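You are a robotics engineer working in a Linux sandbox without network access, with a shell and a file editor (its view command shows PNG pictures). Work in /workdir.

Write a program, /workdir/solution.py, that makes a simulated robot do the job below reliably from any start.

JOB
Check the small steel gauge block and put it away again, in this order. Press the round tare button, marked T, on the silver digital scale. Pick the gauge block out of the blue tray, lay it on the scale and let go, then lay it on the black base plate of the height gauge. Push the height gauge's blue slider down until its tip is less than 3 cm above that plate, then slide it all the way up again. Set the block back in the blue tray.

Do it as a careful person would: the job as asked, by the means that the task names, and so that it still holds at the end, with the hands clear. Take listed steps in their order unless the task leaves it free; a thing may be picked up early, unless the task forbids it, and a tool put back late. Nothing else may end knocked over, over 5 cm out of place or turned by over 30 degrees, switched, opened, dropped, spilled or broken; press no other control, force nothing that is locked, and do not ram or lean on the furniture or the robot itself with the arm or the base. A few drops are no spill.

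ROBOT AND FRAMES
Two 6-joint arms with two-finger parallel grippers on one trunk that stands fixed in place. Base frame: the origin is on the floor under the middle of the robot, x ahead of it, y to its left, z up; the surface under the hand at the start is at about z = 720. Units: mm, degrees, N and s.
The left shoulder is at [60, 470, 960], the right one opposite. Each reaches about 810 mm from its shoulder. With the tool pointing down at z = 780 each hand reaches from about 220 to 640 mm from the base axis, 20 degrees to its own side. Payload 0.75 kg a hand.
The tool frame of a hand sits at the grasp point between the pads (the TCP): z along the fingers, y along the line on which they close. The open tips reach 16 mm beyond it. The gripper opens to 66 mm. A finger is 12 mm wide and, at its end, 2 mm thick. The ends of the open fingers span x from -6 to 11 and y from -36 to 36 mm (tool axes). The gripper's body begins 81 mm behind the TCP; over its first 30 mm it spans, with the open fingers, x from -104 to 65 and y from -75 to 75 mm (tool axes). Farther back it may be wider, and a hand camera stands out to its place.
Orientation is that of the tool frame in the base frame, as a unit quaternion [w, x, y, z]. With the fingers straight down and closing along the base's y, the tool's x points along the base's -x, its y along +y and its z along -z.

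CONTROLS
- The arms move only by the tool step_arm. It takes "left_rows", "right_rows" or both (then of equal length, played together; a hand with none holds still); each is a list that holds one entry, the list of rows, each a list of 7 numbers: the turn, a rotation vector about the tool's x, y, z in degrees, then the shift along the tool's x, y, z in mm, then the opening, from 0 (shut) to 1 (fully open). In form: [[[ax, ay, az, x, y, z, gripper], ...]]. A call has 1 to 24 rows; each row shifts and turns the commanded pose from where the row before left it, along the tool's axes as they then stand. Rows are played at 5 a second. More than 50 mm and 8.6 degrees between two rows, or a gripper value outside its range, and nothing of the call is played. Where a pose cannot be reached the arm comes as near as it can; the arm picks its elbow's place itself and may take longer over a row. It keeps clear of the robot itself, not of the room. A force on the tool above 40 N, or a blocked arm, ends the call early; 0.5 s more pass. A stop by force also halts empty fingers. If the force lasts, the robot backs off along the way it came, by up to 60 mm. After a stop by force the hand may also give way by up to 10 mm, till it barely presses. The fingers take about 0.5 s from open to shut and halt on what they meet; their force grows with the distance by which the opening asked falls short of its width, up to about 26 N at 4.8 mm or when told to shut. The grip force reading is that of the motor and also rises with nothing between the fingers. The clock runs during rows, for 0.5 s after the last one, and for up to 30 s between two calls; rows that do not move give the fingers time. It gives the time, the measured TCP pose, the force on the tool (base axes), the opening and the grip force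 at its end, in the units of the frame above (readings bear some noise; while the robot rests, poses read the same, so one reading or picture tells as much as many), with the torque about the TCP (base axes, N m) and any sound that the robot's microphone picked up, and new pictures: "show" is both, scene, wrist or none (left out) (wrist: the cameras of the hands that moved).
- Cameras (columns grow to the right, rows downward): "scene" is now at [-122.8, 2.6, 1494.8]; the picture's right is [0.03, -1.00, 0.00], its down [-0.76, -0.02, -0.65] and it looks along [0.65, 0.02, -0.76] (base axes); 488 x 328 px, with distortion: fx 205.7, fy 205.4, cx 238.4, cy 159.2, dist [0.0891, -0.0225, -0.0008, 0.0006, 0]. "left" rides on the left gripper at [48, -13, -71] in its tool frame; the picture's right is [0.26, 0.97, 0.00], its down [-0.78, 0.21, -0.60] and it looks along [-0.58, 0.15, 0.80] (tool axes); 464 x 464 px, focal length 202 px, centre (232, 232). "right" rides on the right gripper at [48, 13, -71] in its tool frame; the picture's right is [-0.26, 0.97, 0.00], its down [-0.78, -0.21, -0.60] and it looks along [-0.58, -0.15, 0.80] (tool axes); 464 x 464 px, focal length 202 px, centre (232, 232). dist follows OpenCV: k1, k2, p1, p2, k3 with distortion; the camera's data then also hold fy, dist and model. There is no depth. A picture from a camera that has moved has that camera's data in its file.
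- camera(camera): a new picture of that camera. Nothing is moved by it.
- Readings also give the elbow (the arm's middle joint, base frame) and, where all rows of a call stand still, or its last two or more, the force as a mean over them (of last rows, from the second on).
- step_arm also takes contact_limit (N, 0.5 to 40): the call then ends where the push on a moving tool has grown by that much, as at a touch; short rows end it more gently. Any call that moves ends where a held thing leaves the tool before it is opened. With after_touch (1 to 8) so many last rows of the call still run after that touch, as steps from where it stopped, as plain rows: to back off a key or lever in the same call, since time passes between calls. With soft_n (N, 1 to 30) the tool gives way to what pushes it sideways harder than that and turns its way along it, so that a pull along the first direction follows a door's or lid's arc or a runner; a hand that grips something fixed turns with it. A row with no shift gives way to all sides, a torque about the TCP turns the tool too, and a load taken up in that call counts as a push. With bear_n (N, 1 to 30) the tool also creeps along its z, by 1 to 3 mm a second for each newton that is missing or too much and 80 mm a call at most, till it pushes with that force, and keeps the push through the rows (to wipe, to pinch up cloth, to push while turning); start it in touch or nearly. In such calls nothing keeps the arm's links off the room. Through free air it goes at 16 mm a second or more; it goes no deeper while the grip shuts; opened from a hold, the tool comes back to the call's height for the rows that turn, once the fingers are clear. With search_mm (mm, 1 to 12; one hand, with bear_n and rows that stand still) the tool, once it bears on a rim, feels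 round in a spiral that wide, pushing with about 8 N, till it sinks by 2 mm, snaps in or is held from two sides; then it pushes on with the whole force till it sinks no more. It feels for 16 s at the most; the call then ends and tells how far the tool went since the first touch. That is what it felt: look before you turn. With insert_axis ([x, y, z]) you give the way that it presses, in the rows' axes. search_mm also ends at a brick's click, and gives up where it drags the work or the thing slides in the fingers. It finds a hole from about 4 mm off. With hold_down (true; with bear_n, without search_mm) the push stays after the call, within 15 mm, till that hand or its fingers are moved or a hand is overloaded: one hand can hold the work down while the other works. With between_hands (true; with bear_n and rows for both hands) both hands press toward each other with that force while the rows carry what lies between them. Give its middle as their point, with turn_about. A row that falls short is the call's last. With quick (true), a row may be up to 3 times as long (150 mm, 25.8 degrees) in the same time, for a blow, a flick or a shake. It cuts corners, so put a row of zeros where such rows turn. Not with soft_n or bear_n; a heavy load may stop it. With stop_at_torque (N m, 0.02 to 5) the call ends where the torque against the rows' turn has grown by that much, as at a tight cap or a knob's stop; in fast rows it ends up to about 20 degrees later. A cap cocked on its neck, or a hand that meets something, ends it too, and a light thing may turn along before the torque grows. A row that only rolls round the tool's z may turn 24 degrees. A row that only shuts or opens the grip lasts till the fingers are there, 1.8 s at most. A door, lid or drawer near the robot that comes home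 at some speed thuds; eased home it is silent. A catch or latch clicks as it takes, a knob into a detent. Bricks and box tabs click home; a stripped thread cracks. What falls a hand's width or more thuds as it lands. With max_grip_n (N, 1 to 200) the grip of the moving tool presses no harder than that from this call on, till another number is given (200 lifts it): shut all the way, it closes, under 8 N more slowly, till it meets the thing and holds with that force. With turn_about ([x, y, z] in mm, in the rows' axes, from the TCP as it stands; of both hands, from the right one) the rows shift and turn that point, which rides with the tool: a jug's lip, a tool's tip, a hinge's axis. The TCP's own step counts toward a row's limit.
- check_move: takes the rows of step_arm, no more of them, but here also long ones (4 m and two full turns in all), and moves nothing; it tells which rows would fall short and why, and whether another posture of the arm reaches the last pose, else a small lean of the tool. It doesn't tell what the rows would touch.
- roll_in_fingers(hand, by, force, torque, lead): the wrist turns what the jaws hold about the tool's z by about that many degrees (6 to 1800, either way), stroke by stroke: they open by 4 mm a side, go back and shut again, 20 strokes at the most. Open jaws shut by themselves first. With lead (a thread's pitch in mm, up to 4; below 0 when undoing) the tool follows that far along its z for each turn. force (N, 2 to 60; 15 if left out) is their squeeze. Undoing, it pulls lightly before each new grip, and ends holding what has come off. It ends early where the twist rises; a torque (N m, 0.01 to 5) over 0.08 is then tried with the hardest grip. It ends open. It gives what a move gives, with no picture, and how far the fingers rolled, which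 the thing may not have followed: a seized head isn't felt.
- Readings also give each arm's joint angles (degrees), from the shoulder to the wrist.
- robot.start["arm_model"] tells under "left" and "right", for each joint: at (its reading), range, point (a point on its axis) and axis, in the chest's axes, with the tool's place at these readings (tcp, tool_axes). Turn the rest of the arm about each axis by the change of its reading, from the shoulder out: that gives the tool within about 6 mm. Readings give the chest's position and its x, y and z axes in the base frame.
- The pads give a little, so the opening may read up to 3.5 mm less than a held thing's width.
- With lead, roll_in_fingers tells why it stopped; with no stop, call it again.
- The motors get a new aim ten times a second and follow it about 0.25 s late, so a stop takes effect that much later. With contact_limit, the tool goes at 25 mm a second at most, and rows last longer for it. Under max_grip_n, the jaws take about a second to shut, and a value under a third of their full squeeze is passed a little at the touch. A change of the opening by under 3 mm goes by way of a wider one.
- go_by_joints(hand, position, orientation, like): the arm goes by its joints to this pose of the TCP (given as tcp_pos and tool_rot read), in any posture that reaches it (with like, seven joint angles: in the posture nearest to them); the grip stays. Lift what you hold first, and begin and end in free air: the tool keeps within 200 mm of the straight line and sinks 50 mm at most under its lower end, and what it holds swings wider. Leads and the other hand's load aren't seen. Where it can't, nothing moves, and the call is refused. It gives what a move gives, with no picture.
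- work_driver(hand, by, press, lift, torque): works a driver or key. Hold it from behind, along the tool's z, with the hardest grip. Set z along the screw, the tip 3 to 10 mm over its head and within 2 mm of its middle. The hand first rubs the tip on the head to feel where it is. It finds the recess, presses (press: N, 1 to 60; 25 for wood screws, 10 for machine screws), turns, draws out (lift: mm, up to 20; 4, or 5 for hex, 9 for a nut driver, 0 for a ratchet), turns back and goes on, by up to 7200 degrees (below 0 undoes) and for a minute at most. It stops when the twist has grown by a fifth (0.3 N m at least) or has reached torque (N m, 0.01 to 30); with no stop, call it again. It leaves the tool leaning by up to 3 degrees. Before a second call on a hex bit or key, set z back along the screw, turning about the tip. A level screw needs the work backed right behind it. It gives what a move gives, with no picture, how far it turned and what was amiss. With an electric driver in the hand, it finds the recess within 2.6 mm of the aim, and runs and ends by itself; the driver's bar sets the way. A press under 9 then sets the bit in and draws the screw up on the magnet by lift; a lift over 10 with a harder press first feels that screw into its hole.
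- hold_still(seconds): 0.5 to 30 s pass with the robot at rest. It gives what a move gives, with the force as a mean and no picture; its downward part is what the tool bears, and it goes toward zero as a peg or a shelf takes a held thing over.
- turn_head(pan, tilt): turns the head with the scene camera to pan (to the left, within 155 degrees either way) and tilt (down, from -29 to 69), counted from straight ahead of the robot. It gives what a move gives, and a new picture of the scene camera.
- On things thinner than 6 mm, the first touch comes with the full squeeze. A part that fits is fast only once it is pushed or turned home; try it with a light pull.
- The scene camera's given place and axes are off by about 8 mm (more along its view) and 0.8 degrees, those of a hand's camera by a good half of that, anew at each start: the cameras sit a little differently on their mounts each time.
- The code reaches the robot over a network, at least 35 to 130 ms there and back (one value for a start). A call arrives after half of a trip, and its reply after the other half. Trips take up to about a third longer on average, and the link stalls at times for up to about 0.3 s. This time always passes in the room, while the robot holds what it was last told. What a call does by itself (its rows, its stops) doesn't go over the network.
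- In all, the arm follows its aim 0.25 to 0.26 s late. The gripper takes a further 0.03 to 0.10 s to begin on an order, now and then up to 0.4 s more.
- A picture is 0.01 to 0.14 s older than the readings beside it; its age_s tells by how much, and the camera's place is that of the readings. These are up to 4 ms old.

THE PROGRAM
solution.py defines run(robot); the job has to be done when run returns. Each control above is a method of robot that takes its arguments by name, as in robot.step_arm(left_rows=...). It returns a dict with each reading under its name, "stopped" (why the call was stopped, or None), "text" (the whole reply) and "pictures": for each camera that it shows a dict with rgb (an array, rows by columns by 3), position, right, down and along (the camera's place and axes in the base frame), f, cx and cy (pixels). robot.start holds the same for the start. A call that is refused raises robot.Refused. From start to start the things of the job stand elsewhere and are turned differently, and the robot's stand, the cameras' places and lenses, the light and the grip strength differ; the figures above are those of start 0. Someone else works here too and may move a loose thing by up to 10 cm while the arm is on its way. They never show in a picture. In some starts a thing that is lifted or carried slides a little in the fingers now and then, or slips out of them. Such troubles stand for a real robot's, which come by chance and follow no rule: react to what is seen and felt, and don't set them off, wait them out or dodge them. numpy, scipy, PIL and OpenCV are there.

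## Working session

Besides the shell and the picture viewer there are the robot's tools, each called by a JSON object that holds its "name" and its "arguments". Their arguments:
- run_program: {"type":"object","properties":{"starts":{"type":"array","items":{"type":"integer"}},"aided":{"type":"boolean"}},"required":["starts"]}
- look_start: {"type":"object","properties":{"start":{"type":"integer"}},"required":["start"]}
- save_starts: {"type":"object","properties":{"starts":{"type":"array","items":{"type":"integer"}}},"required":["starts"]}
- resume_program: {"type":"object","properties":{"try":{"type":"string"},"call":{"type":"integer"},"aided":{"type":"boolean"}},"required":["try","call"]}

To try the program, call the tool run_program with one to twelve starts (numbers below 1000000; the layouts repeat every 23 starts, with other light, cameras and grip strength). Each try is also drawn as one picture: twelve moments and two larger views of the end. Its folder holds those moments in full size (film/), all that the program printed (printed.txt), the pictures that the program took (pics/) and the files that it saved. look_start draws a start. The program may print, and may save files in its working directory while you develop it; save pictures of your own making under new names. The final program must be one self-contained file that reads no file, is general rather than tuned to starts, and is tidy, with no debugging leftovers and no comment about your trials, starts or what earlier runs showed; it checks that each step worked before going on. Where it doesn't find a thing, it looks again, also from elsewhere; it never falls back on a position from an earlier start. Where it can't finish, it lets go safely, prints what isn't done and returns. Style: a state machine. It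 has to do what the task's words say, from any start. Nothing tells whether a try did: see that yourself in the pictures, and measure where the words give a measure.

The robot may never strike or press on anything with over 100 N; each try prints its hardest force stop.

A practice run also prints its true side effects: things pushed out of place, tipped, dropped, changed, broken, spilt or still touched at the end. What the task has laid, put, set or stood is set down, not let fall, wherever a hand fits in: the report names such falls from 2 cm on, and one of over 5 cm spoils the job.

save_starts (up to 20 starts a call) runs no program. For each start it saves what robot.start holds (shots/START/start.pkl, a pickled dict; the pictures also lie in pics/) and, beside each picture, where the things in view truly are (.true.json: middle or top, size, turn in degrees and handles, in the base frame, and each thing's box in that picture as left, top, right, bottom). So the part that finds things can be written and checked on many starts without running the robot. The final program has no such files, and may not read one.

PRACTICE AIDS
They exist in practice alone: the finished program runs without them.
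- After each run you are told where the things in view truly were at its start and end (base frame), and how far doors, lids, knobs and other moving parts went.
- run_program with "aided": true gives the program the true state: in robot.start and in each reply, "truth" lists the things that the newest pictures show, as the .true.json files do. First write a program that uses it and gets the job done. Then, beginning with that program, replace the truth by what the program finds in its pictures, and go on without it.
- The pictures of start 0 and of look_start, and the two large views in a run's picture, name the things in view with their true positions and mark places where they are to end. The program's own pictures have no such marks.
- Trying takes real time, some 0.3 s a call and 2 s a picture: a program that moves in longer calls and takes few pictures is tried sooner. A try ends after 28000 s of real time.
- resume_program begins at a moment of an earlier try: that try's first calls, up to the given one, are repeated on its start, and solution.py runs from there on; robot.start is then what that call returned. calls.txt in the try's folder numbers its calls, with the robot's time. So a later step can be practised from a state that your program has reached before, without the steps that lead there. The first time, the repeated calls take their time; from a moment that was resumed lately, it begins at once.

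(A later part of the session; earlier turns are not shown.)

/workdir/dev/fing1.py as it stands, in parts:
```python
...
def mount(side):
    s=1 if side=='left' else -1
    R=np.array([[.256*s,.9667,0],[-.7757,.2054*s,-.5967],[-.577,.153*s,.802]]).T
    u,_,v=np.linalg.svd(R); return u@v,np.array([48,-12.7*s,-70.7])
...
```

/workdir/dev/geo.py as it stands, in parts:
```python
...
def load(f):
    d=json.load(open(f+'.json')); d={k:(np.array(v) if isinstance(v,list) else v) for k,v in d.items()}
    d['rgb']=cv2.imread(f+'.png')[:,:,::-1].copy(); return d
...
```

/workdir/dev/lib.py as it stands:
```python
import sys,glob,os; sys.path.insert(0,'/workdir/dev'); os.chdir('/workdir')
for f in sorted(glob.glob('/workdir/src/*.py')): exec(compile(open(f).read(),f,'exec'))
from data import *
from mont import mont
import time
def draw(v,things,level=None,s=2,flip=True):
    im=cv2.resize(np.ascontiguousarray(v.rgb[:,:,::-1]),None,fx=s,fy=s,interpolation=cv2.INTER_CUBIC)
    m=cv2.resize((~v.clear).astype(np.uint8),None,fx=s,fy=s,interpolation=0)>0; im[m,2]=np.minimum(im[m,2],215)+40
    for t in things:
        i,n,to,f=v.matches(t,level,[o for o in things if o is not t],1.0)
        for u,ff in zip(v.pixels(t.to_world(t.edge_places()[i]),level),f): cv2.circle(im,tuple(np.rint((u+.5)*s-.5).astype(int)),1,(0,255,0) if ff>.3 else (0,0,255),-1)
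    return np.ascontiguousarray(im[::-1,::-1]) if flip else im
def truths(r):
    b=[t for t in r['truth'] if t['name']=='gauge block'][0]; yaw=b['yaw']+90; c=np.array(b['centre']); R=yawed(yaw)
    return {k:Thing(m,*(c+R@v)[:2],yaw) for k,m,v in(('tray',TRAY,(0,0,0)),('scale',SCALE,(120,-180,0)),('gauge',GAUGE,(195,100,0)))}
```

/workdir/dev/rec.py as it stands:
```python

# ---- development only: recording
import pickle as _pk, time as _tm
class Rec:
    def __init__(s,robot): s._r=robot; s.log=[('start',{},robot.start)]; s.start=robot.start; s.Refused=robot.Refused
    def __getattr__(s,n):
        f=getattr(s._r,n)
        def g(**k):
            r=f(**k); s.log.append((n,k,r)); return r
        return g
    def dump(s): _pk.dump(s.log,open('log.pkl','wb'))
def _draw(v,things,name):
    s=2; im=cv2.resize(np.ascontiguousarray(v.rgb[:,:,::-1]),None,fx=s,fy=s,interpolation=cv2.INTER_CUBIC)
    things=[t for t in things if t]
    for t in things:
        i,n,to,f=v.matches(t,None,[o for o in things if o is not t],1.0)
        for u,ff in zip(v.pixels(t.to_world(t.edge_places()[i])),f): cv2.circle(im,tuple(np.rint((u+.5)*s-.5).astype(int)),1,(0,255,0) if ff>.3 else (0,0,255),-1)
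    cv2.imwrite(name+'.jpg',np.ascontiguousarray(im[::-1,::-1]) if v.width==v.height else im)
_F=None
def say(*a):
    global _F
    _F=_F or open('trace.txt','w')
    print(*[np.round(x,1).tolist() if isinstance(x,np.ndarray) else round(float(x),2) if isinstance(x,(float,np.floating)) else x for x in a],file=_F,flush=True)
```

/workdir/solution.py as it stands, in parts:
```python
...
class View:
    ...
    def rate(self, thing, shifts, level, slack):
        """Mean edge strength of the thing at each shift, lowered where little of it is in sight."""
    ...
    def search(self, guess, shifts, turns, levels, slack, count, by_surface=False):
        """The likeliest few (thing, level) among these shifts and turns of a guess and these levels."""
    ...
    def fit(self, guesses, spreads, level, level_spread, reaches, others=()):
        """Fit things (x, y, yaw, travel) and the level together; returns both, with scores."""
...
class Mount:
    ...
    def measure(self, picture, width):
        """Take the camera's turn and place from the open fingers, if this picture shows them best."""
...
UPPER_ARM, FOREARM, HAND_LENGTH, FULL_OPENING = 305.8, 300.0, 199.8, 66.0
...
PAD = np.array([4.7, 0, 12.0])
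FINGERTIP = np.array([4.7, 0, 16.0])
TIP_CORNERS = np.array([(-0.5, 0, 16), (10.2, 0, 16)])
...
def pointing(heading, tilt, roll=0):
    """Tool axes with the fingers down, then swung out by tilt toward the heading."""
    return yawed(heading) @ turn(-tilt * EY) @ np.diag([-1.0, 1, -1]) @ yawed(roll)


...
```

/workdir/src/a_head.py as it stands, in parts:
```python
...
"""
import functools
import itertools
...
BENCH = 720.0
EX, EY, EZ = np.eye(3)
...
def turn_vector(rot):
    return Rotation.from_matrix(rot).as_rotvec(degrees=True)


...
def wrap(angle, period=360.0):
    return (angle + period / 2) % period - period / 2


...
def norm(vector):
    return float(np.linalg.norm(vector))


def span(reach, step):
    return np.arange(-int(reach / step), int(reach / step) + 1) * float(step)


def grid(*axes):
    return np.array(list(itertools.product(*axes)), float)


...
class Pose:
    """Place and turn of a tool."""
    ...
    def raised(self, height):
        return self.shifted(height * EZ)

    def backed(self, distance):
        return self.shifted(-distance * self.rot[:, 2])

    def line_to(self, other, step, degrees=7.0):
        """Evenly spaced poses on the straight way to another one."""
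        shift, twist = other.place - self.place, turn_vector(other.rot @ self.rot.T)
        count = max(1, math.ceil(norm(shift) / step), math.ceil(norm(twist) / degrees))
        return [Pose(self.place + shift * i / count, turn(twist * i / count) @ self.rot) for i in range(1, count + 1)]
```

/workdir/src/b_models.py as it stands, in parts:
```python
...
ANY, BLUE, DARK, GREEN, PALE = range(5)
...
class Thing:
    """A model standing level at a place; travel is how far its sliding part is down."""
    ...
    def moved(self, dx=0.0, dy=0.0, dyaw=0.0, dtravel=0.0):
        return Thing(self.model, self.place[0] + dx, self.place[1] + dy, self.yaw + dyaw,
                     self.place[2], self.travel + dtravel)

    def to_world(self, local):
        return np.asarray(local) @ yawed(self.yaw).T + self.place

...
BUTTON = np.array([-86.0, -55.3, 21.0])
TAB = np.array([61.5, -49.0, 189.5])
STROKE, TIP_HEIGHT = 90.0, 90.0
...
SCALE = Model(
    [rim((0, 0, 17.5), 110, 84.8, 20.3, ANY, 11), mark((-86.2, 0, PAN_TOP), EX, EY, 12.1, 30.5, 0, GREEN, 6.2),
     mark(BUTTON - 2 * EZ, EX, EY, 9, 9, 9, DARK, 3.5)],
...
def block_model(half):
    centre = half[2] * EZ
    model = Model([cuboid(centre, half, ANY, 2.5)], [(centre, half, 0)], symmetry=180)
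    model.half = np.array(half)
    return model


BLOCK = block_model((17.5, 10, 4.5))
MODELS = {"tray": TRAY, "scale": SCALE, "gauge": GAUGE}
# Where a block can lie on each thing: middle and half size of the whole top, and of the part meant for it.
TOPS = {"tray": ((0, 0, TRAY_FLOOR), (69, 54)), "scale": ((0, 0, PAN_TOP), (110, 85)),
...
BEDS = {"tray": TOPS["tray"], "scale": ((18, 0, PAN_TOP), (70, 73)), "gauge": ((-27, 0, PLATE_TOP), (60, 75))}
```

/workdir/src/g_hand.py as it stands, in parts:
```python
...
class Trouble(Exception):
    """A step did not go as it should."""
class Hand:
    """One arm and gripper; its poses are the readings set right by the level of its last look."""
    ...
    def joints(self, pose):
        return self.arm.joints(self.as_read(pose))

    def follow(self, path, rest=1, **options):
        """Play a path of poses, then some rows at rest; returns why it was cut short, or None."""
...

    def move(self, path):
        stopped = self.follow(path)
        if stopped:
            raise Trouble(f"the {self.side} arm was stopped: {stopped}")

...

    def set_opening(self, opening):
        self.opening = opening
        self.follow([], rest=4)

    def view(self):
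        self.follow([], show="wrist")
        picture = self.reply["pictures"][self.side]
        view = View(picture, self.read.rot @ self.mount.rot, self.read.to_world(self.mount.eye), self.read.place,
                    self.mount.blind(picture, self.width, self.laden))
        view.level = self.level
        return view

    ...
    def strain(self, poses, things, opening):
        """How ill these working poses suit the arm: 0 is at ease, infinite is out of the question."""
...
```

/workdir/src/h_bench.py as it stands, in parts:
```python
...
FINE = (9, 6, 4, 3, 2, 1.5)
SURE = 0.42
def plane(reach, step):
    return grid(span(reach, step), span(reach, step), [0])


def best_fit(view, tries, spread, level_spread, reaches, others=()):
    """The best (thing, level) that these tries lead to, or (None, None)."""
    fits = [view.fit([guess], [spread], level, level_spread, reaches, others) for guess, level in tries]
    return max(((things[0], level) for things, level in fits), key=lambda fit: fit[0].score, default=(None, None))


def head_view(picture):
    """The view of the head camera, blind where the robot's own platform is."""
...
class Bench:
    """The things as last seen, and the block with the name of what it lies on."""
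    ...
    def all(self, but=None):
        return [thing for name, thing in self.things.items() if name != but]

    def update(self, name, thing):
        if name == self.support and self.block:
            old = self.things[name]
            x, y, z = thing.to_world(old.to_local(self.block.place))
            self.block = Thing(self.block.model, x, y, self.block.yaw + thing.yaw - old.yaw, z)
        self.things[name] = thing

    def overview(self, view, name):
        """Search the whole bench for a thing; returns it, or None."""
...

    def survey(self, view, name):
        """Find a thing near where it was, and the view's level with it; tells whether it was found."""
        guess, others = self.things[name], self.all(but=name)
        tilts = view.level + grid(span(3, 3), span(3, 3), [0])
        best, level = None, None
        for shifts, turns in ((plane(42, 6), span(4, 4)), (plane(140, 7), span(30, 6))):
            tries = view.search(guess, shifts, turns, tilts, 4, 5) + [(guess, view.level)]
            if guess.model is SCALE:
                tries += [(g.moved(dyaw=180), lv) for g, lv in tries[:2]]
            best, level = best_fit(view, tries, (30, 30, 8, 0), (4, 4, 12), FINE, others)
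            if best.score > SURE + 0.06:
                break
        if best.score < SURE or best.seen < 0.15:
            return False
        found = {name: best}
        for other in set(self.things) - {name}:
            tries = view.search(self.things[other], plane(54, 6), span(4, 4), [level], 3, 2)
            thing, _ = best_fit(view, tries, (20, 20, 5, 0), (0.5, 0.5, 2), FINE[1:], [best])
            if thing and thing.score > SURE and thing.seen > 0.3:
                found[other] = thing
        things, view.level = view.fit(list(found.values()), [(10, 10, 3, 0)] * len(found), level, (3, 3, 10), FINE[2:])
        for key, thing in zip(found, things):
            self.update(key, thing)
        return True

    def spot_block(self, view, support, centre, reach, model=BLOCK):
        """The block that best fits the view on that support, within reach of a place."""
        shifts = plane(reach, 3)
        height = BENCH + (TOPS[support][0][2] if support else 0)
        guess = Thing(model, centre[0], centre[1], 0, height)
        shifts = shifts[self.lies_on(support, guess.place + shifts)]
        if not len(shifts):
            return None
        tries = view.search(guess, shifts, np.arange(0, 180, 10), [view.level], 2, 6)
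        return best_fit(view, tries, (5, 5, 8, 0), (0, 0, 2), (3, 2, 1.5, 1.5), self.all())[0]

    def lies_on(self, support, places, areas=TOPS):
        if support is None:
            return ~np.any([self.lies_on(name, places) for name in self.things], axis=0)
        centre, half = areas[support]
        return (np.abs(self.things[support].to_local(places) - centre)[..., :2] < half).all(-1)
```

View /workdir/v/a.png

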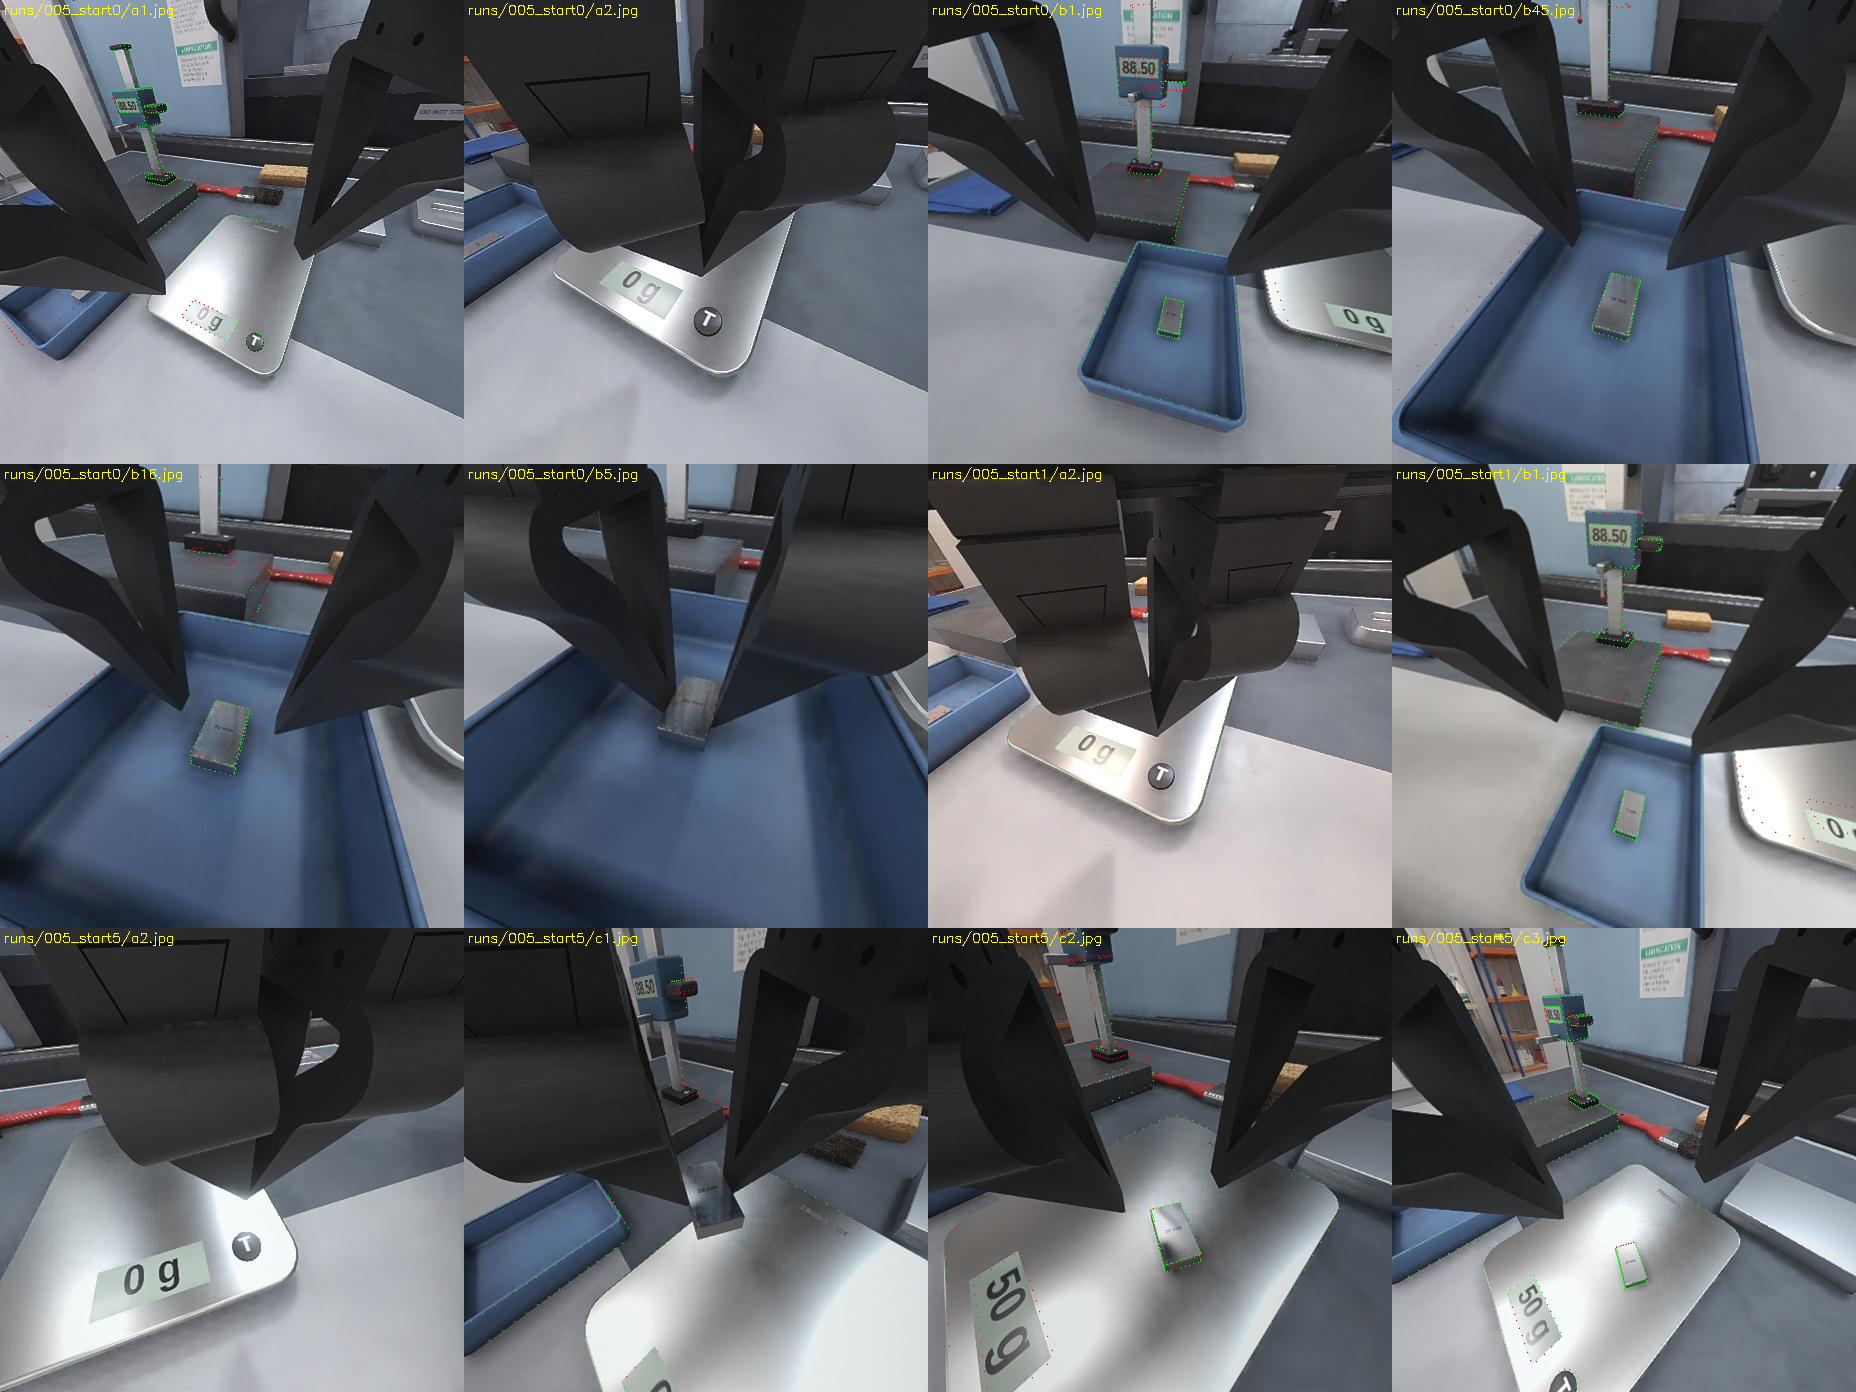

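```bash
cd /workdir; python - <<'E'
s=open('src/b_models.py').read()
s=s.replace("12.1, 30.5, 0, GREEN, 6.2)","12.1, 30.5, 0, ANY, 6.2)")
s=s.replace('''BLOCK = block_model((17.5, 10, 4.5))
''','''BLOCK = block_model((17.5, 10, 4.5))
BLOCK_LIES = [BLOCK, block_model((17.5, 4.5, 10)), block_model((10, 4.5, 17.5))]
''')
open('src/b_models.py','w').write(s)

s=open('src/g_hand.py').read()
a=s.index('    def move(self, path):'); b=s.index('    def set_opening')
s=s[:a]+'''    def move(self, path, rest=1):
        stopped = self.follow(path, rest)
        if self.laden and self.width < 5:
            raise Trouble("the block slipped out of the fingers")
        if stopped:
            raise Trouble(f"the {self.side} arm was stopped: {stopped}")

    def settle(self, pose, across, upright=6.0, step=25):
        """Go straight to a pose, and correct until the readings are that near to it."""
        for _ in range(6):
            miss = pose.place - self.pose.place
            if norm(miss[:2]) < across and abs(miss[2]) < upright and norm(turn_vector(pose.rot @ self.pose.rot.T)) < 2.5:
                return
            self.move(self.pose.line_to(pose, step))
        if norm(pose.place - self.pose.place) > across + upright + 6:
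            raise Trouble(f"the {self.side} hand did not get to its place")

    def step_toward(self, goal, rise):
        """Rise or sink by a little on the upright line through the goal; returns how far the tool fell short."""
        aim = goal.raised(self.pose.place[2] + rise - goal.place[2])
        self.move(self.pose.line_to(aim, 4), rest=1)
        return (aim.place[2] - self.pose.place[2]) * np.sign(rise)

    def sink_to(self, goal):
        """Come down to a pose from just above it without passing it."""
        for _ in range(10):
            left = self.pose.place[2] - goal.place[2]
            if left < 1:
                return
            self.step_toward(goal, -min(max(0.6 * left, 2.5), left + 0.5))
        raise Trouble("something holds the fingers up")

    def feel(self, goal, way, push, beyond):
        """Go up (way 1) or down (-1) in short steps till the soft arm trails by push; returns the trail, or 0.

        Short of the goal a longer trail is asked for, since the joints' friction alone can hold the arm a while.
        """
        trail = 0.0
        while way * (self.pose.place[2] - goal.place[2]) < beyond:
            short = self.step_toward(goal, 4 * way)
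            trail = max(short + (trail if short > 1.5 else 0), 0)
            if trail > push + (9 if way * (goal.place[2] - self.pose.place[2]) > 4 else 0):
                return trail
        return 0.0

    def ease(self, rise):
        """Take the press off what the tool touches."""
        self.move([self.pose.raised(rise)])

'''+s[b:]
open('src/g_hand.py','w').write(s)

s=open('src/h_bench.py').read()
a=s.index('    def survey('); b=s.index('    def spot_block')
s=s[:a]+'''    def survey(self, view, name):
        """Find a thing near where it was, and the view's level with it; tells whether it was found."""
        guess, others = self.things[name], self.all(but=name)
        tilts = view.level + grid(span(3, 3), span(3, 3), [0])
        for shifts, turns in ((plane(42, 6), span(4, 4)), (plane(140, 7), span(30, 6))):
            tries = view.search(guess, shifts, turns, tilts, 4, 5) + [(guess, view.level)]
            best, level = best_fit(view, tries, (30, 30, 8, 0), (4, 4, 12), FINE, others)
            if best.score > SURE + 0.06:
                break
        if best.score < SURE or best.seen < 0.15:
            return False
        found = {name: best}
        for other in [key for key in self.things if key != name]:
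            tries = view.search(self.things[other], plane(54, 6), span(4, 4), [level], 4, 3)
            thing, _ = best_fit(view, tries, (20, 20, 5, 0), (3, 3, 6), FINE, list(found.values()))
            if thing and thing.score > SURE and thing.seen > 0.25:
                found[other] = thing
        things, view.level = view.fit(list(found.values()), [(15, 15, 3, 0)] * len(found), level, (4, 4, 12), FINE[1:])
        if things[0].score < best.score - 0.1:
            found, things, view.level = {name: best}, [best], level
        for key, thing in zip(found, things):
            self.update(key, thing)
        return True

    def track(self, view, thing):
        """The thing found again from close by, which also sets the view's level; None if it is gone."""
        tries = view.search(thing, plane(14, 2), span(6, 3), [view.level], 3, 3) + [(thing, view.level)]
        others = [other for other in self.all() if other is not thing]
        found, level = best_fit(view, tries, (10, 10, 4, 0), (0.7, 0.7, 4), FINE[2:], others)
        if found.score < SURE:
            return None
        view.level = level
        return found

    def measure_slider(self, view):
        """How far the slider is down, from the view of the gauge; None if it doesn't show."""
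        gauge = self.things["gauge"]
        guesses = [gauge.moved(dtravel=travel - gauge.travel) for travel in np.arange(-3, STROKE + 4, 3)]
        guesses.sort(key=lambda guess: -view.rate(guess, plane(4, 2), view.level, 3).max())
        tries = [(guess, view.level) for guess in guesses[:4]]
        found, level = best_fit(view, tries, (6, 6, 2, 6), (1, 1, 4), FINE[1:])
        if found.score < SURE:
            return None
        view.level = level
        self.update("gauge", found)
        return found.travel

'''+s[b:]
s=s.replace('''    def lies_on(''','''    def find_block(self, view, supports, centre, reach, models):
        """Look for the block on these supports (None is the bench); tells whether it was found."""
        found = [(self.spot_block(view, support, centre, reach, model), support)
                 for support in supports for model in models]
        found = [(block, support) for block, support in found if block and block.score > SURE + 0.05]
        if found:
            self.block, self.support = max(found, key=lambda pair: pair[0].score)
        return bool(found)

    def lies_on(''')
open('src/h_bench.py','w').write(s)
E
cat > src/i_plan.py <<'E'


# ---------------------------------------------------------------- choosing poses

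TILTS = (8, 14, 20, 25, 30, 36, 42)
TIP_GAP = 3.5
SLIDE = 73.0


def grip_pose(place, heading, tilt):
    """The pads over a place on a level surface, with the fingertips just clear of it."""
    rot = pointing(heading, tilt)
    pose = Pose(place - rot @ PAD, rot)
    return pose.raised(place[2] + TIP_GAP - pose.to_world(TIP_CORNERS)[:, 2].min())


def button_pose(scale, heading, tilt):
    """The foremost corner of the shut fingers on the button."""
    rot = pointing(heading, tilt)
    return Pose(scale.to_world(BUTTON) - rot @ (TIP_CORNERS[1] - 1.5 * EX), rot)


def fork_pose(gauge, travel, bearing, tilt, roll):
    """The fingers above and below the slider's tab, when it is that far down."""
    rot = pointing(gauge.yaw + bearing, tilt, roll)
    tab = gauge.to_world(TAB - 3 * EY - travel * EZ)
    return Pose(tab - rot @ (FINGERTIP - 7 * EZ), rot)


def wrist_cost(hand, pose):
    twist, _, roll = hand.joints(pose)[3:]
    return (twist / 120) ** 2 + (roll / 120) ** 2


def cheapest(options, what):
    """The option, a tuple that begins with its cost, that costs least."""
    best = min(options, key=lambda option: option[0], default=(math.inf,))
    if best[0] == math.inf:
        raise Trouble(f"no hand can get at {what}")
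    return best


def plan_press(hands, bench):
    """Hand, heading and tilt for the tare button."""
    def options():
        for hand, tilt, heading in itertools.product(hands, TILTS, span(120, 15)):
            pose = button_pose(bench.things["scale"], heading, tilt)
            cost = hand.strain([pose.raised(-8), pose.raised(45)], bench.all(but="scale"), 0)
            yield cost + (tilt / 25) ** 2 + wrist_cost(hand, pose), hand, heading, tilt

    return cheapest(options(), "the tare button")[1:]


def grasp_options(hand, bench, block, tilt):
    """Ways to grip the block: cost, quarter turns from its long axis, opening."""
    for quarter, play in itertools.product(range(4), (24, 14, 8)):
        opening = 2 * block.model.half[1 - quarter % 2] + play
        pose = grip_pose(block.place, block.yaw + 90 * quarter, tilt)
        cost = hand.strain([pose, pose.raised(45)], bench.all(), opening) + wrist_cost(hand, pose)
        yield cost + 0.6 * (quarter % 2) + (24 - play) / 8, quarter, opening


def lay_options(hand, bench, name, tilt, quarter, opening):
    """Ways to lay the block on a thing: cost, place on the thing, heading."""
    thing, (centre, half) = bench.things[name], BEDS[name]
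    free_x, free_y = np.subtract(half, 26)
    toward = thing.place - hand.arm.shoulder
    headings = math.degrees(math.atan2(toward[1], toward[0])) + span(60, 20)
    if name == "tray":
        headings = thing.yaw + 90 * quarter + np.array([0, 180, 20, -20, 160, 200, 90, 270])
    for shift, heading in itertools.product(grid(span(free_x, free_x / 2), span(free_y, free_y / 2), [0]), headings):
        pose = grip_pose(thing.to_world(centre + shift), heading, tilt)
        askew = abs(wrap(heading - 90 * quarter - thing.yaw, 180)) / 20 if name == "tray" else 0
        cost = (norm(shift) / 50) ** 2 + askew + wrist_cost(hand, pose)
        yield cost, pose, centre + shift, heading


def plan_lay(hand, bench, name, tilt, quarter, opening):
    """The best way to lay the block on a thing: cost, place on the thing, heading."""
    best = (math.inf, None, None)
    for cost, pose, spot, heading in sorted(lay_options(hand, bench, name, tilt, quarter, opening), key=lambda o: o[0]):
        if cost < best[0]:
            cost += hand.strain([pose, pose.raised(45)], bench.all(), opening)
            if cost < best[0]:
                best = cost, spot, heading
    return best


def plan_carry(hands, bench, block, name):
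    """Hand, tilt, quarter turns and opening with which the block can be both picked and laid.

    The first hand is preferred.
    """
    def options():
        for (rank, hand), tilt in itertools.product(enumerate(hands), TILTS):
            cost, quarter, opening = min(grasp_options(hand, bench, block, tilt))
            if cost < math.inf:
                cost += plan_lay(hand, bench, name, tilt, quarter, opening)[0]
                yield cost + (tilt / 35) ** 2 + 6 * rank, hand, tilt, quarter, opening

    return cheapest(options(), "the block and its next place")[1:]


def rank_hands(hands, bench):
    """The hands, with the one first that best reaches all three places of the block."""
    return sorted(hands, key=lambda hand: sum(
        min(min(plan_lay(hand, bench, name, tilt, 0, 44)[0] + (tilt / 35) ** 2 for tilt in TILTS[::2]), 50)
        for name in BEDS))


def plan_fork(hands, bench):
    """Hand, and bearing, tilt and roll, for the whole stroke of the slider."""
    gauge = bench.things["gauge"]

    def options():
        for hand, *style in itertools.product(hands, np.arange(0, 101, 10), (55, 62, 70, 78), (90, -90)):
            cost = ((style[1] - 78) / 20) ** 2 + wrist_cost(hand, fork_pose(gauge, 0, *style)) / 2
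            for travel in (-12, SLIDE + 12):
                pose = fork_pose(gauge, travel, *style)
                things = bench.all(but="gauge") + [gauge.moved(dtravel=travel - gauge.travel)]
                cost += hand.strain([pose, pose.backed(70)], things, 50)
            yield cost, hand, style

    return cheapest(options(), "the slider")[1:]


def plan_vantage(hand, bench, pose, distance):
    """A pose about that far off a working pose, from which the hand's camera sees it."""
    options = []
    for back, up in ((1, 0), (0.7, 0.4), (0.4, 0.7), (0, 0.9), (0.6, 0), (0, 0.6)):
        vantage = pose.backed(back * distance).raised(up * distance)
        options.append((hand.strain([vantage], bench.all(), FULL_OPENING) + 3 * (1 - back), vantage))
    return cheapest(options, "a place to look from")[1]
E
cat > src/j_job.py <<'E'


# ---------------------------------------------------------------- the job

class State(enum.Enum):
    FIND = "find the tray, the scale and the height gauge"
    TARE = "press the tare button"
    PICK = "pick up the block"
    LAY = "lay the block down"
    CHECK = "check where the block lies"
    SLIDE_DOWN = "push the slider down"
    SLIDE_UP = "slide the slider up"
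    CLEAR = "take the hands away"
    DONE = "done"


# The steps of the job, each with the state that begins it and the thing that the block goes to.
STEPS = [("find the things", State.FIND, None),
         ("press the tare button", State.TARE, None),
         ("lay the block on the scale", State.PICK, "scale"),
         ("lay the block on the base plate", State.PICK, "gauge"),
         ("push the slider down", State.SLIDE_DOWN, None),
         ("slide the slider up", State.SLIDE_UP, None),
         ("set the block back in the tray", State.PICK, "tray"),
         ("take the hands away", State.CLEAR, None)]
TRIES_A_STEP = 7
HEAD_POSES = [(0, 52), (30, 50), (-30, 50), (0, 40), (55, 55), (-55, 55)]


class Job:
    def __init__(self, robot):
        self.robot = robot
        self.hands = [Hand(robot, side) for side in ("left", "right")]
        self.hand = None
        self.bench = Bench()
        self.step = 0
        self.grip = None
        self.fork = None
        self.lost_at = None

    def run(self):
        actions = {State.FIND: self.find, State.TARE: self.tare, State.PICK: self.pick, State.LAY: self.lay,
                   State.CHECK: self.check, State.SLIDE_DOWN: self.slide_down, State.SLIDE_UP: self.slide_up,
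                   State.CLEAR: self.clear}
        state, failures = State.FIND, collections.Counter()
        while state is not State.DONE:
            try:
                state = actions[state]()
            except (Trouble, self.robot.Refused) as trouble:
                print(f"Could not {state.value}: {trouble}.")
                failures[self.step] += 1
                if failures[self.step] >= TRIES_A_STEP:
                    return self.give_up()
                state = self.recover()
        print("The job is done.")

    def next_step(self):
        self.step += 1
        return STEPS[self.step][1] if self.step < len(STEPS) else State.DONE

    @property
    def target(self):
        return STEPS[self.step][2]

    # ------------------------------------------------------------ moving and looking

    def park(self, hand):
        hand.travel(Pose((330, hand.arm.shoulder[1], 1120), pointing(0, 0)), self.bench.all())

    def use(self, hand):
        """Make this the working hand, with the other one out of the way."""
        if self.hand not in (None, hand):
            self.park(self.hand)
        self.hand = hand

    def look_over(self, names):
        """Find things with the head camera, turning the head until each has been seen."""
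        missing = list(names)
        for pan, tilt in HEAD_POSES:
            view = head_view(self.robot.turn_head(pan=pan, tilt=tilt)["pictures"]["scene"])
            for name in list(missing):
                thing = self.bench.overview(view, name)
                if thing:
                    self.bench.update(name, thing)
                    missing.remove(name)
            if not missing:
                return
        raise Trouble(f"the {' and the '.join(missing)} did not show")

    def look_at(self, name, pose, distance=130):
        """Take the working hand to where it sees a working pose, and find the thing there."""
        for farther in (0, 70):
            self.hand.travel(plan_vantage(self.hand, self.bench, pose, distance + farther), self.bench.all())
            if not self.hand.laden and self.hand.opening < FULL_OPENING:
                self.hand.set_opening(FULL_OPENING)
            view = self.hand.view()
            if name is None or self.bench.survey(view, name):
                self.hand.level = view.level
                return view
        self.park(self.hand)
        self.look_over([name])
        raise Trouble(f"the {name} was not where it had been")

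    def track(self, thing, what):
        view = self.hand.view()
        found = self.bench.track(view, thing)
        if found is None:
            raise Trouble(f"{what} was not where it had been")
        self.hand.level = view.level
        return found

    def track_thing(self, name):
        self.bench.update(name, self.track(self.bench.things[name], f"the {name}"))

    def aim_at(self, name, plan):
        """Look from near the pose that plan gives, until that pose holds still; returns the last plan."""
        for _ in range(3):
            hand, pose, choice = plan()
            self.use(hand)
            before = self.bench.things[name]
            self.look_at(name, pose)
            after = self.bench.things[name]
            if norm(after.place - before.place) < 40 and abs(wrap(after.yaw - before.yaw)) < 12:
                break
        return choice

    # ------------------------------------------------------------ the states

    def find(self):
        for hand in self.hands:
            hand.mount.measure(self.robot.start["pictures"][hand.side], self.robot.start[f"{hand.side}_grip_width"])
            self.park(hand)
            hand.measure_mount()
        self.look_over(MODELS)
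        self.hands = rank_hands(self.hands, self.bench)
        return self.next_step()

    def tare(self):
        def plan():
            hand, *style = plan_press(self.hands, self.bench)
            return hand, button_pose(self.bench.things["scale"], *style), style

        def button():
            return button_pose(self.bench.things["scale"], *style)

        style = self.aim_at("scale", plan)
        hand = self.hand
        hand.opening = 0
        for height in (45, 16):
            hand.settle(button().raised(height), 2.5)
            self.track_thing("scale")
        hand.settle(button().raised(10), 1.5)
        touched = hand.feel(button(), -1, 10, 9)
        self.track_thing("scale")
        miss = hand.pose.place - button().place
        hand.settle(hand.pose.raised(60), 10, 15)
        if not touched or norm(miss[:2]) > 6 or miss[2] > 3:
            raise Trouble("the fingertips missed the button")
        return self.next_step()

    def seek_block(self):
        """Find the block: where it was last, then over each of the things."""
        bench = self.bench
        spots = [self.lost_at] if bench.block is None and self.lost_at is not None else []
        spots += [bench.block.place] if bench.block else []
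        spots += [bench.things[name].to_world(BEDS[name][0]) for name in BEDS]
        for spot in spots:
            hand, pose = plan_glance(self.hands, bench, spot)
            self.use(hand)
            nearest = min(bench.things, key=lambda name: bench.things[name].distance(spot))
            view = self.look_at(nearest, pose, 160)
            if bench.find_block(view, [*bench.things, None], spot, 180, BLOCK_LIES):
                return
        raise Trouble("the block did not show")

    def view_block(self, pose):
        """Look at the block and what it lies on; tells whether it is still there."""
        bench = self.bench
        view = self.look_at(bench.support, pose)
        return any(bench.find_block(view, [bench.support], bench.block.place, reach, [bench.block.model])
                   for reach in (30, 130))

    def pick(self):
        bench = self.bench

        def grasp():
            return grip_pose(bench.block.place, heading + wrap(bench.block.yaw - heading, 90), tilt)

        if bench.block is None:
            self.seek_block()
        for _ in range(3):
            hand, tilt, quarter, opening = plan_carry(self.hands, bench, bench.block, self.target)
            heading, before = bench.block.yaw + 90 * quarter, bench.block
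            self.use(hand)
            if not self.view_block(grasp()):
                self.lost_at, bench.block = bench.block.place, None
                raise Trouble("the block was not where it had been")
            if norm(bench.block.place - before.place) < 20 and abs(wrap(bench.block.yaw - before.yaw, 180)) < 10:
                break
        hand.opening = opening
        for height in (48, 16):
            hand.settle(grasp().raised(height), 2.5)
            bench.block = self.track(bench.block, "the block")
        hand.sink_to(grasp())
        hand.set_opening(0)
        thickness = 2 * bench.block.model.half[1 - quarter % 2]
        if not -4.5 < hand.width - thickness < 2:
            hand.set_opening(opening)
            raise Trouble("the fingers did not get a proper hold")
        self.grip = Grip(bench.block.model, tilt, quarter, opening, hand.pose.place[2] - grasp().place[2])
        hand.laden, bench.block = True, None
        hand.settle(hand.pose.raised(max(BENCH + 85 - hand.pose.place[2], 35)), 10, 10, step=15)
        return State.LAY

    def lay(self):
        bench, hand, grip, name = self.bench, self.hand, self.grip, self.target

        def plan():
            _, spot, heading = cheapest([plan_lay(hand, bench, name, grip.tilt, grip.quarter, grip.opening)], name)
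            return hand, grip_pose(bench.things[name].to_world(spot), heading, grip.tilt), (spot, heading)

        spot, heading = self.aim_at(name, plan)
        place = bench.things[name].to_world(spot)
        goal = grip_pose(place, heading, grip.tilt).raised(grip.height)
        hand.settle(goal.raised(48), 4)
        hand.settle(goal.raised(14), 3)
        trail = hand.feel(goal, -1, 5, 14)
        if not trail:
            raise Trouble("the block met nothing to lie on")
        hand.ease(trail)
        self.let_go()
        bench.block, bench.support = Thing(grip.model, *place[:2], heading - 90 * grip.quarter, place[2]), name
        hand.settle(hand.pose.raised(50), 8, 12)
        return State.CHECK

    def let_go(self):
        self.hand.laden = False
        self.hand.set_opening(self.grip.opening)

    def check(self):
        bench = self.bench
        if not self.view_block(self.hand.pose.raised(-45)):
            self.lost_at, bench.block = bench.block.place, None
            raise Trouble("the block is not where it was laid")
        if not bench.lies_on(self.target, bench.block.place, BEDS):
            raise Trouble("the block lies beside its place")
        return self.next_step()

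    def fork_at(self, travel):
        return fork_pose(self.bench.things["gauge"], travel, *self.fork)

    def read_slider(self):
        view = self.hand.view()
        travel = self.bench.measure_slider(view)
        if travel is None:
            raise Trouble("the slider did not show")
        self.hand.level = view.level
        return travel

    def fork_slider(self):
        """Put the fingers above and below the slider's tab; returns how far it is down."""
        def plan():
            hand, self.fork = plan_fork(self.hands, self.bench)
            return hand, self.fork_at(self.bench.things["gauge"].travel), None

        self.aim_at("gauge", plan)
        travel = self.read_slider()
        self.hand.opening = 50
        for distance in (60, 36):
            self.hand.settle(self.fork_at(travel).backed(distance), 2.5, 4)
            travel = self.read_slider()
        self.hand.settle(self.fork_at(travel).backed(12), 2.5, 5, step=8)
        self.hand.settle(self.fork_at(travel), 2.5, 5, step=8)
        return travel

    def leave_slider(self):
        self.hand.set_opening(50)
        self.hand.settle(self.hand.pose.backed(60), 8, 10, step=12)
        self.fork = None

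    def slide(self, start, end):
        """Move the forked tab from one travel to another, in stages that keep the fingers on it."""
        self.hand.set_opening(FORK_OPENING)
        for travel in np.linspace(start, end, 1 + math.ceil(abs(end - start) / 22))[1:]:
            self.hand.settle(self.fork_at(travel), 3, 5, step=8)

    def fork_play(self):
        """How far the forked fingers move from the middle before one of them meets the tab."""
        pitch = math.radians(90 - self.fork[1])
        return (FORK_OPENING / 2 - 10 * math.sin(pitch)) / math.cos(pitch) - 5.2

    def slide_down(self):
        self.slide(self.fork_slider(), SLIDE + self.fork_play())
        self.hand.set_opening(FULL_OPENING)
        height = TIP_HEIGHT - self.read_slider()
        if height > 26:
            raise Trouble(f"the tip is still {height:.0f} mm above the plate")
        return self.next_step()

    def slide_up(self):
        travel = self.bench.things["gauge"].travel if self.fork else self.fork_slider()
        top = -self.fork_play()
        self.slide(travel, top + 10)
        trail = self.hand.feel(self.fork_at(top), 1, 5, 7)
        self.hand.ease(-trail)
        self.leave_slider()
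        self.hand.set_opening(FULL_OPENING)
        travel = self.read_slider()
        if travel > 3.5:
            raise Trouble(f"the slider is still {travel:.0f} mm down")
        return self.next_step()

    def clear(self):
        self.park(self.hand)
        return self.next_step()

    # ------------------------------------------------------------ troubles

    def recover(self):
        """Back the working hand away from what it was at; returns the state to go on in."""
        hand = self.hand
        if hand is not None:
            if hand.laden and hand.width < 5:
                hand.laden, self.lost_at = False, hand.pose.to_world(PAD) * (1, 1, 0) + BENCH * EZ
            with contextlib.suppress(Trouble, self.robot.Refused):
                if self.fork:
                    self.leave_slider()
                elif hand.pose.place[2] < BENCH + 100:
                    hand.settle(hand.pose.raised(BENCH + 100 - hand.pose.place[2]), 10, 12)
            self.fork = None
        return State.LAY if hand is not None and hand.laden else STEPS[self.step][1]

    def give_up(self):
        """Set down what is held, take the hands away and say what is left undone."""
        self.recover()
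        with contextlib.suppress(Trouble, self.robot.Refused):
            if self.hand is not None and self.hand.laden:
                self.hand.feel(self.hand.pose.raised(BENCH + 15 - self.hand.pose.place[2]), -1, 5, 10)
                self.let_go()
                self.recover()
        with contextlib.suppress(Trouble, self.robot.Refused):
            if self.hand is not None:
                self.park(self.hand)
        print("Not done: " + "; ".join(step[0] for step in STEPS[self.step:]) + ".")


def run(robot):
    Job(robot).run()
E
python - <<'E'
s=open('/workdir/src/a_head.py').read()
s=s.replace('import functools','import collections\nimport contextlib\nimport enum\nimport functools')
open('/workdir/src/a_head.py','w').write(s)
s=open('/workdir/src/i_plan.py').read()
s=s.replace('''SLIDE = 73.0
''','''SLIDE = 73.0
FORK_OPENING = 30.0
# How the block is held: its model, the tool's tilt, quarter turns, opening and height over the planned one.
Grip = collections.namedtuple("Grip", "model tilt quarter opening height")
''')
s+='''

def plan_glance(hands, bench, place):
    """Hand and pose from which to look for the block about a place."""
    def options():
        for (rank, hand), tilt, heading in itertools.product(enumerate(hands), TILTS[::2], span(90, 30)):
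            pose = grip_pose(place, heading, tilt)
            cost = hand.strain([pose.backed(130)], bench.all(), FULL_OPENING) + wrist_cost(hand, pose)
            yield cost + (tilt / 25) ** 2 + 3 * rank, hand, pose

    return cheapest(options(), "the block")[1:]
'''
open('/workdir/src/i_plan.py','w').write(s)
s=open('/workdir/src/g_hand.py').read()
s=s.replace('''    def view(self):
        self.follow([], show="wrist")
        picture = self.reply["pictures"][self.side]
''','''    def picture(self):
        self.follow([], show="wrist")
        return self.reply["pictures"][self.side]

    def measure_mount(self):
        self.mount.measure(self.picture(), self.width)

    def view(self):
        picture = self.picture()
''')
open('/workdir/src/g_hand.py','w').write(s)
E
cat > dev/dbg.py <<'E'
_N=[0]
def _wrap(cls,name,after):
    f=getattr(cls,name)
    def g(self,*a,**k):
        pre=(dict(self.things),self.block,self.support,a[0].level.copy()) if cls is Bench else None
        t0=_tm.process_time(); r=f(self,*a,**k); after(self,a,r,pre,_tm.process_time()-t0); return r
    setattr(cls,name,g)
_V=[]
def _enc(t): return None if t is None else ([k for k,m in list(MODELS.items())+list(enumerate(BLOCK_LIES)) if m is t.model][0],*t.place,t.yaw,t.travel)
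def _shot(kind):
    def after(b,a,r,pre,dt):
        v=a[0]; _N[0]+=1; tag=f'{_N[0]:02d}{kind}'
        t={'sv':lambda:b.things[a[1]],'tr':lambda:r,'sl':lambda:b.things['gauge'],'fb':lambda:b.block,'ov':lambda:r}[kind]()
        ok=r is not None and r is not False
        say(' ',tag,'OK' if ok else 'FAIL',*((_enc(t)[0],t.score,t.seen,t.place,t.yaw,t.travel) if t and ok else ()),'lv',v.level,b.support if kind=='fb' else '',f'{dt:.1f}s')
        things=b.all()+[b.block]
        if kind=='tr' and r: things=[x for x in things if x is not a[1]]+[r]
        if kind=='ov': things=[r]
        _draw(v,things,tag)
        _V.append(dict(tag=tag,rgb=v.rgb,f=v.f,centre=v.centre,rot=v.rot,eye=v.eye,pivot=v.pivot,clear=np.packbits(v.clear),level=pre[3],things={k:_enc(t) for k,t in pre[0].items()},block=_enc(pre[1]),support=pre[2],
            args=[_enc(x) if isinstance(x,Thing) else [BLOCK_LIES.index(m) for m in x] if isinstance(x,list) and isinstance(x[0],Model) else x for x in a[1:]],result=_enc(t) if ok else None,level_after=v.level,call=len(_R.log)-1))
    return after
for _n,_k in (('survey','sv'),('track','tr'),('measure_slider','sl'),('find_block','fb'),('overview','ov')): _wrap(Bench,_n,_shot(_k))
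def _st(h,a,r,pre,dt):
    R=h.reply; s=h.side; x=[l for l in R['text'].split('\n') if not l.startswith(('t:','left_','right_','chest','head','left joints','right joints'))]
    say(f'   #{len(_R.log)-1}',s[0],R['t'],len(a[0]),h.pose.place,'miss',(h.pose.place-a[0][-1].place) if a[0] else '','F',R[s+'_contact_force'],'w',h.width,*[l[:130] for l in x])
_wrap(Hand,'follow',_st)
for _n in ('find','tare','pick','lay','check','slide_down','slide_up','clear','recover','seek_block'):
    def _mk(n):
        f=getattr(Job,n)
        def g(self):
            say('==',n,self.step,'call',len(_R.log)-1)
            try: return f(self)
            except Trouble as e: say('!!',str(e)); raise
        setattr(Job,n,g)
    _mk(_n)
for _n in ('plan_press','plan_carry','plan_fork'):
    def _mk(n):
        f=globals()[n]
        def g(*a):
            t0=_tm.process_time(); r=f(*a); say(' ',n,r[0].side,*r[1:],f'{_tm.process_time()-t0:.1f}s'); return r
        globals()[n]=g
    _mk(_n)
_feel=Hand.feel
def _f(h,goal,*a):
    r=_feel(h,goal,*a); say('  feel',r,'miss',h.pose.place-goal.place); return r
Hand.feel=_f
def run(robot):
    global _R
    _R=Rec(robot)
    try: Job(_R).run()
    finally:
        for n,k,r in _R.log[1:]: r.pop('pictures',None)
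        _R.dump(); _pk.dump(_V,open('views.pkl','wb'))
E
cat > dev/mk.sh <<'E'
cd /workdir
if [ "$1" = final ]; then cat src/*.py > solution.py; else cat src/*.py dev/rec.py dev/dbg.py > solution.py; fi
python -c "exec(open('solution.py').read())"
E
sh dev/mk.sh
cat > dev/plan1.py <<'E'
from lib import *
class FR:
    def __init__(s,r): s.start=r
import json
for n in range(23):
    r=pickle.load(open(f'shots/{n}/start.pkl','rb'))
    T={}
    for f in glob.glob(f'shots/{n}/**/*.true.json',recursive=True):
        j=json.load(open(f)); 
        for t in (j if isinstance(j,list) else j.get('things',[])): T[t['name']]=t
    if 'gauge block' not in T: print(n,'no block',list(T)); continue
    B=Bench(); B.things=truths({'truth':[T['gauge block']]}); H=[Hand(FR(r),s) for s in('left','right')]; t0=time.time()
    H=rank_hands(H,B); o=f"{n:2d} {B.things['tray'].place[:2].round()} {H[0].side[0]}"
    p=plan_press(H,B); o+=f' press {p[0].side[0]} {p[1]:.0f} {p[2]}'
    t=B.things['tray']; blk=Thing(BLOCK,*t.place[:2],t.yaw,724)
    for name in('scale','gauge','tray'):
        h,tilt,q,op=plan_carry(H,B,blk,name); c,spot,hd=plan_lay(h,B,name,tilt,q,op)
        o+=f' | {h.side[0]} t{tilt} q{q} o{op:.0f} c{c:.1f} {spot[:2].round()} h{wrap(hd):.0f}'
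        w=B.things[name].to_world(spot); blk=Thing(BLOCK,*w[:2],hd-90*q,w[2])
    try:
        h,st=plan_fork(H,B); o+=f' | fork {h.side[0]} {[int(x) for x in st]}'
    except Trouble as e: o+=' NOFORK'
    print(o,f'{time.time()-t0:.0f}s')
E
python dev/plan1.py
```

```text
 0 [398. 150.] l press r 45 8 | l t20 q0 o44 c1.3 [-4. 47.] h-48 | l t25 q0 o44 c0.5 [-61.   0.] h-22 | l t25 q0 o44 c0.9 [0. 0.] h0 | fork l [20, 70, 90] 10s
 1 [300.  85.] l press r 45 8 | l t20 q0 o44 c1.0 [-26.  24.] h-57 | l t25 q0 o44 c0.8 [-61.   0.] h-13 | l t20 q0 o44 c0.7 [0. 0.] h0 | fork l [20, 70, 90] 12s
 2 [416. 200.] l press r 45 8 | l t20 q0 o44 c0.4 [-4. 24.] h-43 | l t25 q0 o44 c0.5 [-44.  24.] h-17 | l t25 q0 o44 c1.0 [0. 0.] h0 | fork l [20, 70, 90] 9s
 3 [350. 195.] l press r 60 8 | l t8 q0 o44 c0.4 [-4. 24.] h-48 | l t20 q0 o44 c0.9 [-61. -24.] h-40 | l t20 q0 o44 c0.7 [0. 0.] h0 | fork l [40, 70, 90] 11s
 4 [330. 200.] l press r 60 8 | l t8 q0 o44 c0.2 [-4.  0.] h-49 | l t20 q0 o44 c0.9 [-61. -24.] h-40 | l t20 q0 o44 c0.8 [0. 0.] h0 | fork l [40, 70, 90] 11s
 5 [ 464. -181.] r press r -45 8 | r t8 q0 o44 c0.0 [18.  0.] h12 | r t8 q0 o44 c1.5 [-61. -49.] h40 | r t8 q0 o44 c0.6 [0. 0.] h-45 | fork r [100, 78, 90] 10s
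 6 [400. 321.] l press l -45 8 | l t8 q0 o44 c0.0 [18.  0.] h-36 | l t20 q0 o44 c0.9 [-61.   0.] h-5 | l t20 q0 o44 c2.2 [22. 14.] h20 | fork l [50, 70, 90] 11s
 7 [300.  48.] r press r 45 8 | r t8 q0 o44 c0.0 [18.  0.] h43 | r t36 q3 o59 c1.2 [-44. -49.] h55 | r t36 q3 o59 c1.2 [0. 0.] h90 | fork l [20, 70, 90] 10s
 8 [350.  79.] l press r 45 8 | l t25 q0 o44 c1.7 [-26.  47.] h-54 | l t25 q0 o44 c0.6 [-44.  24.] h-31 | l t25 q0 o44 c0.9 [0. 0.] h0 | fork l [10, 70, 90] 11s
 9 [350.  86.] l press r 45 8 | l t25 q0 o44 c1.3 [-4. 47.] h-54 | l t30 q0 o44 c0.5 [-44.   0.] h-10 | l t25 q0 o44 c1.0 [0. 0.] h0 | fork l [20, 70, 90] 11s
10 [253. 313.] l press l -45 8 | l t20 q2 o44 c0.2 [18.  0.] h-46 | l t20 q2 o44 c2.4 [-61. -24.] h71 | l t20 q2 o44 c1.7 [0. 0.] h-135 | fork l [60, 78, 90] 11s
11 [400. 202.] l press r 45 8 | l t14 q0 o44 c0.7 [-4. 24.] h-44 | l t25 q0 o44 c0.7 [-61.   0.] h3 | l t20 q0 o44 c0.5 [0. 0.] h0 | fork l [30, 70, 90] 10s
12 [400. 300.] l press l -45 8 | l t8 q0 o44 c0.0 [18.  0.] h-37 | l t25 q0 o44 c0.7 [-61.   0.] h13 | l t20 q0 o44 c2.0 [ 0. 14.] h20 | fork l [40, 70, 90] 11s
13 [350. 329.] l press l -45 8 | l t8 q0 o44 c0.0 [18.  0.] h-38 | l t20 q0 o44 c1.2 [-61. -24.] h-45 | l t20 q0 o44 c2.8 [22.  0.] h20 | fork l [50, 78, 90] 12s
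14 [387.  34.] l press r 120 36 | l t25 q0 o44 c2.9 [-26.  47.] h-66 | l t36 q0 o44 c0.2 [-44.   0.] h-43 | l t30 q0 o44 c1.3 [43.  0.] h-45 | fork r [30, 70, -90] 10s
15 [350. 201.] l press r 60 8 | l t14 q0 o44 c0.1 [18.  0.] h-48 | l t20 q0 o44 c0.9 [-61. -24.] h-39 | l t14 q0 o44 c0.4 [0. 0.] h0 | fork l [40, 70, 90] 11s
16 [392.  39.] l press r 120 30 | l t25 q0 o44 c2.6 [-26.  47.] h-66 | l t36 q0 o44 c0.2 [-44.   0.] h-43 | l t30 q0 o44 c1.4 [43.  0.] h-45 | fork r [40, 70, -90] 10s
17 [300.  69.] l press r 45 8 | l t20 q0 o44 c1.3 [-4. 47.] h-58 | l t25 q0 o44 c0.8 [-61.   0.] h-15 | l t25 q0 o44 c1.0 [0. 0.] h0 | fork l [20, 70, 90] 11s
18 [350.  94.] l press r 45 8 | l t20 q0 o44 c1.7 [-26.  47.] h-54 | l t25 q0 o44 c0.7 [-61.   0.] h-10 | l t20 q0 o44 c0.5 [0. 0.] h0 | fork l [20, 70, 90] 12s
19 [350. 270.] l press l -60 8 | l t8 q0 o44 c0.0 [18.  0.] h-43 | l t20 q0 o44 c1.2 [-61.   0.] h8 | l t20 q0 o44 c1.8 [0. 0.] h-180 | fork l [50, 78, 90] 11s
20 [290. 200.] l press r 60 8 | l t8 q0 o44 c0.0 [18.  0.] h-52 | l t20 q0 o44 c1.3 [-61.   0.] h-62 | l t20 q0 o44 c1.0 [22.  0.] h0 | fork l [50, 78, 90] 13s
21 [341. 200.] l press r 60 8 | l t14 q0 o44 c0.0 [18.  0.] h-48 | l t20 q0 o44 c0.9 [-61. -24.] h-40 | l t14 q0 o44 c0.4 [0. 0.] h0 | fork l [40, 70, 90] 11s
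22 [300. 150.] l press r 60 8 | l t8 q0 o44 c0.4 [-4. 24.] h-54 | l t20 q0 o44 c1.0 [-61. -24.] h-47 | l t20 q0 o44 c0.8 [0. 0.] h0 | fork l [40, 70, 90] 13s
```

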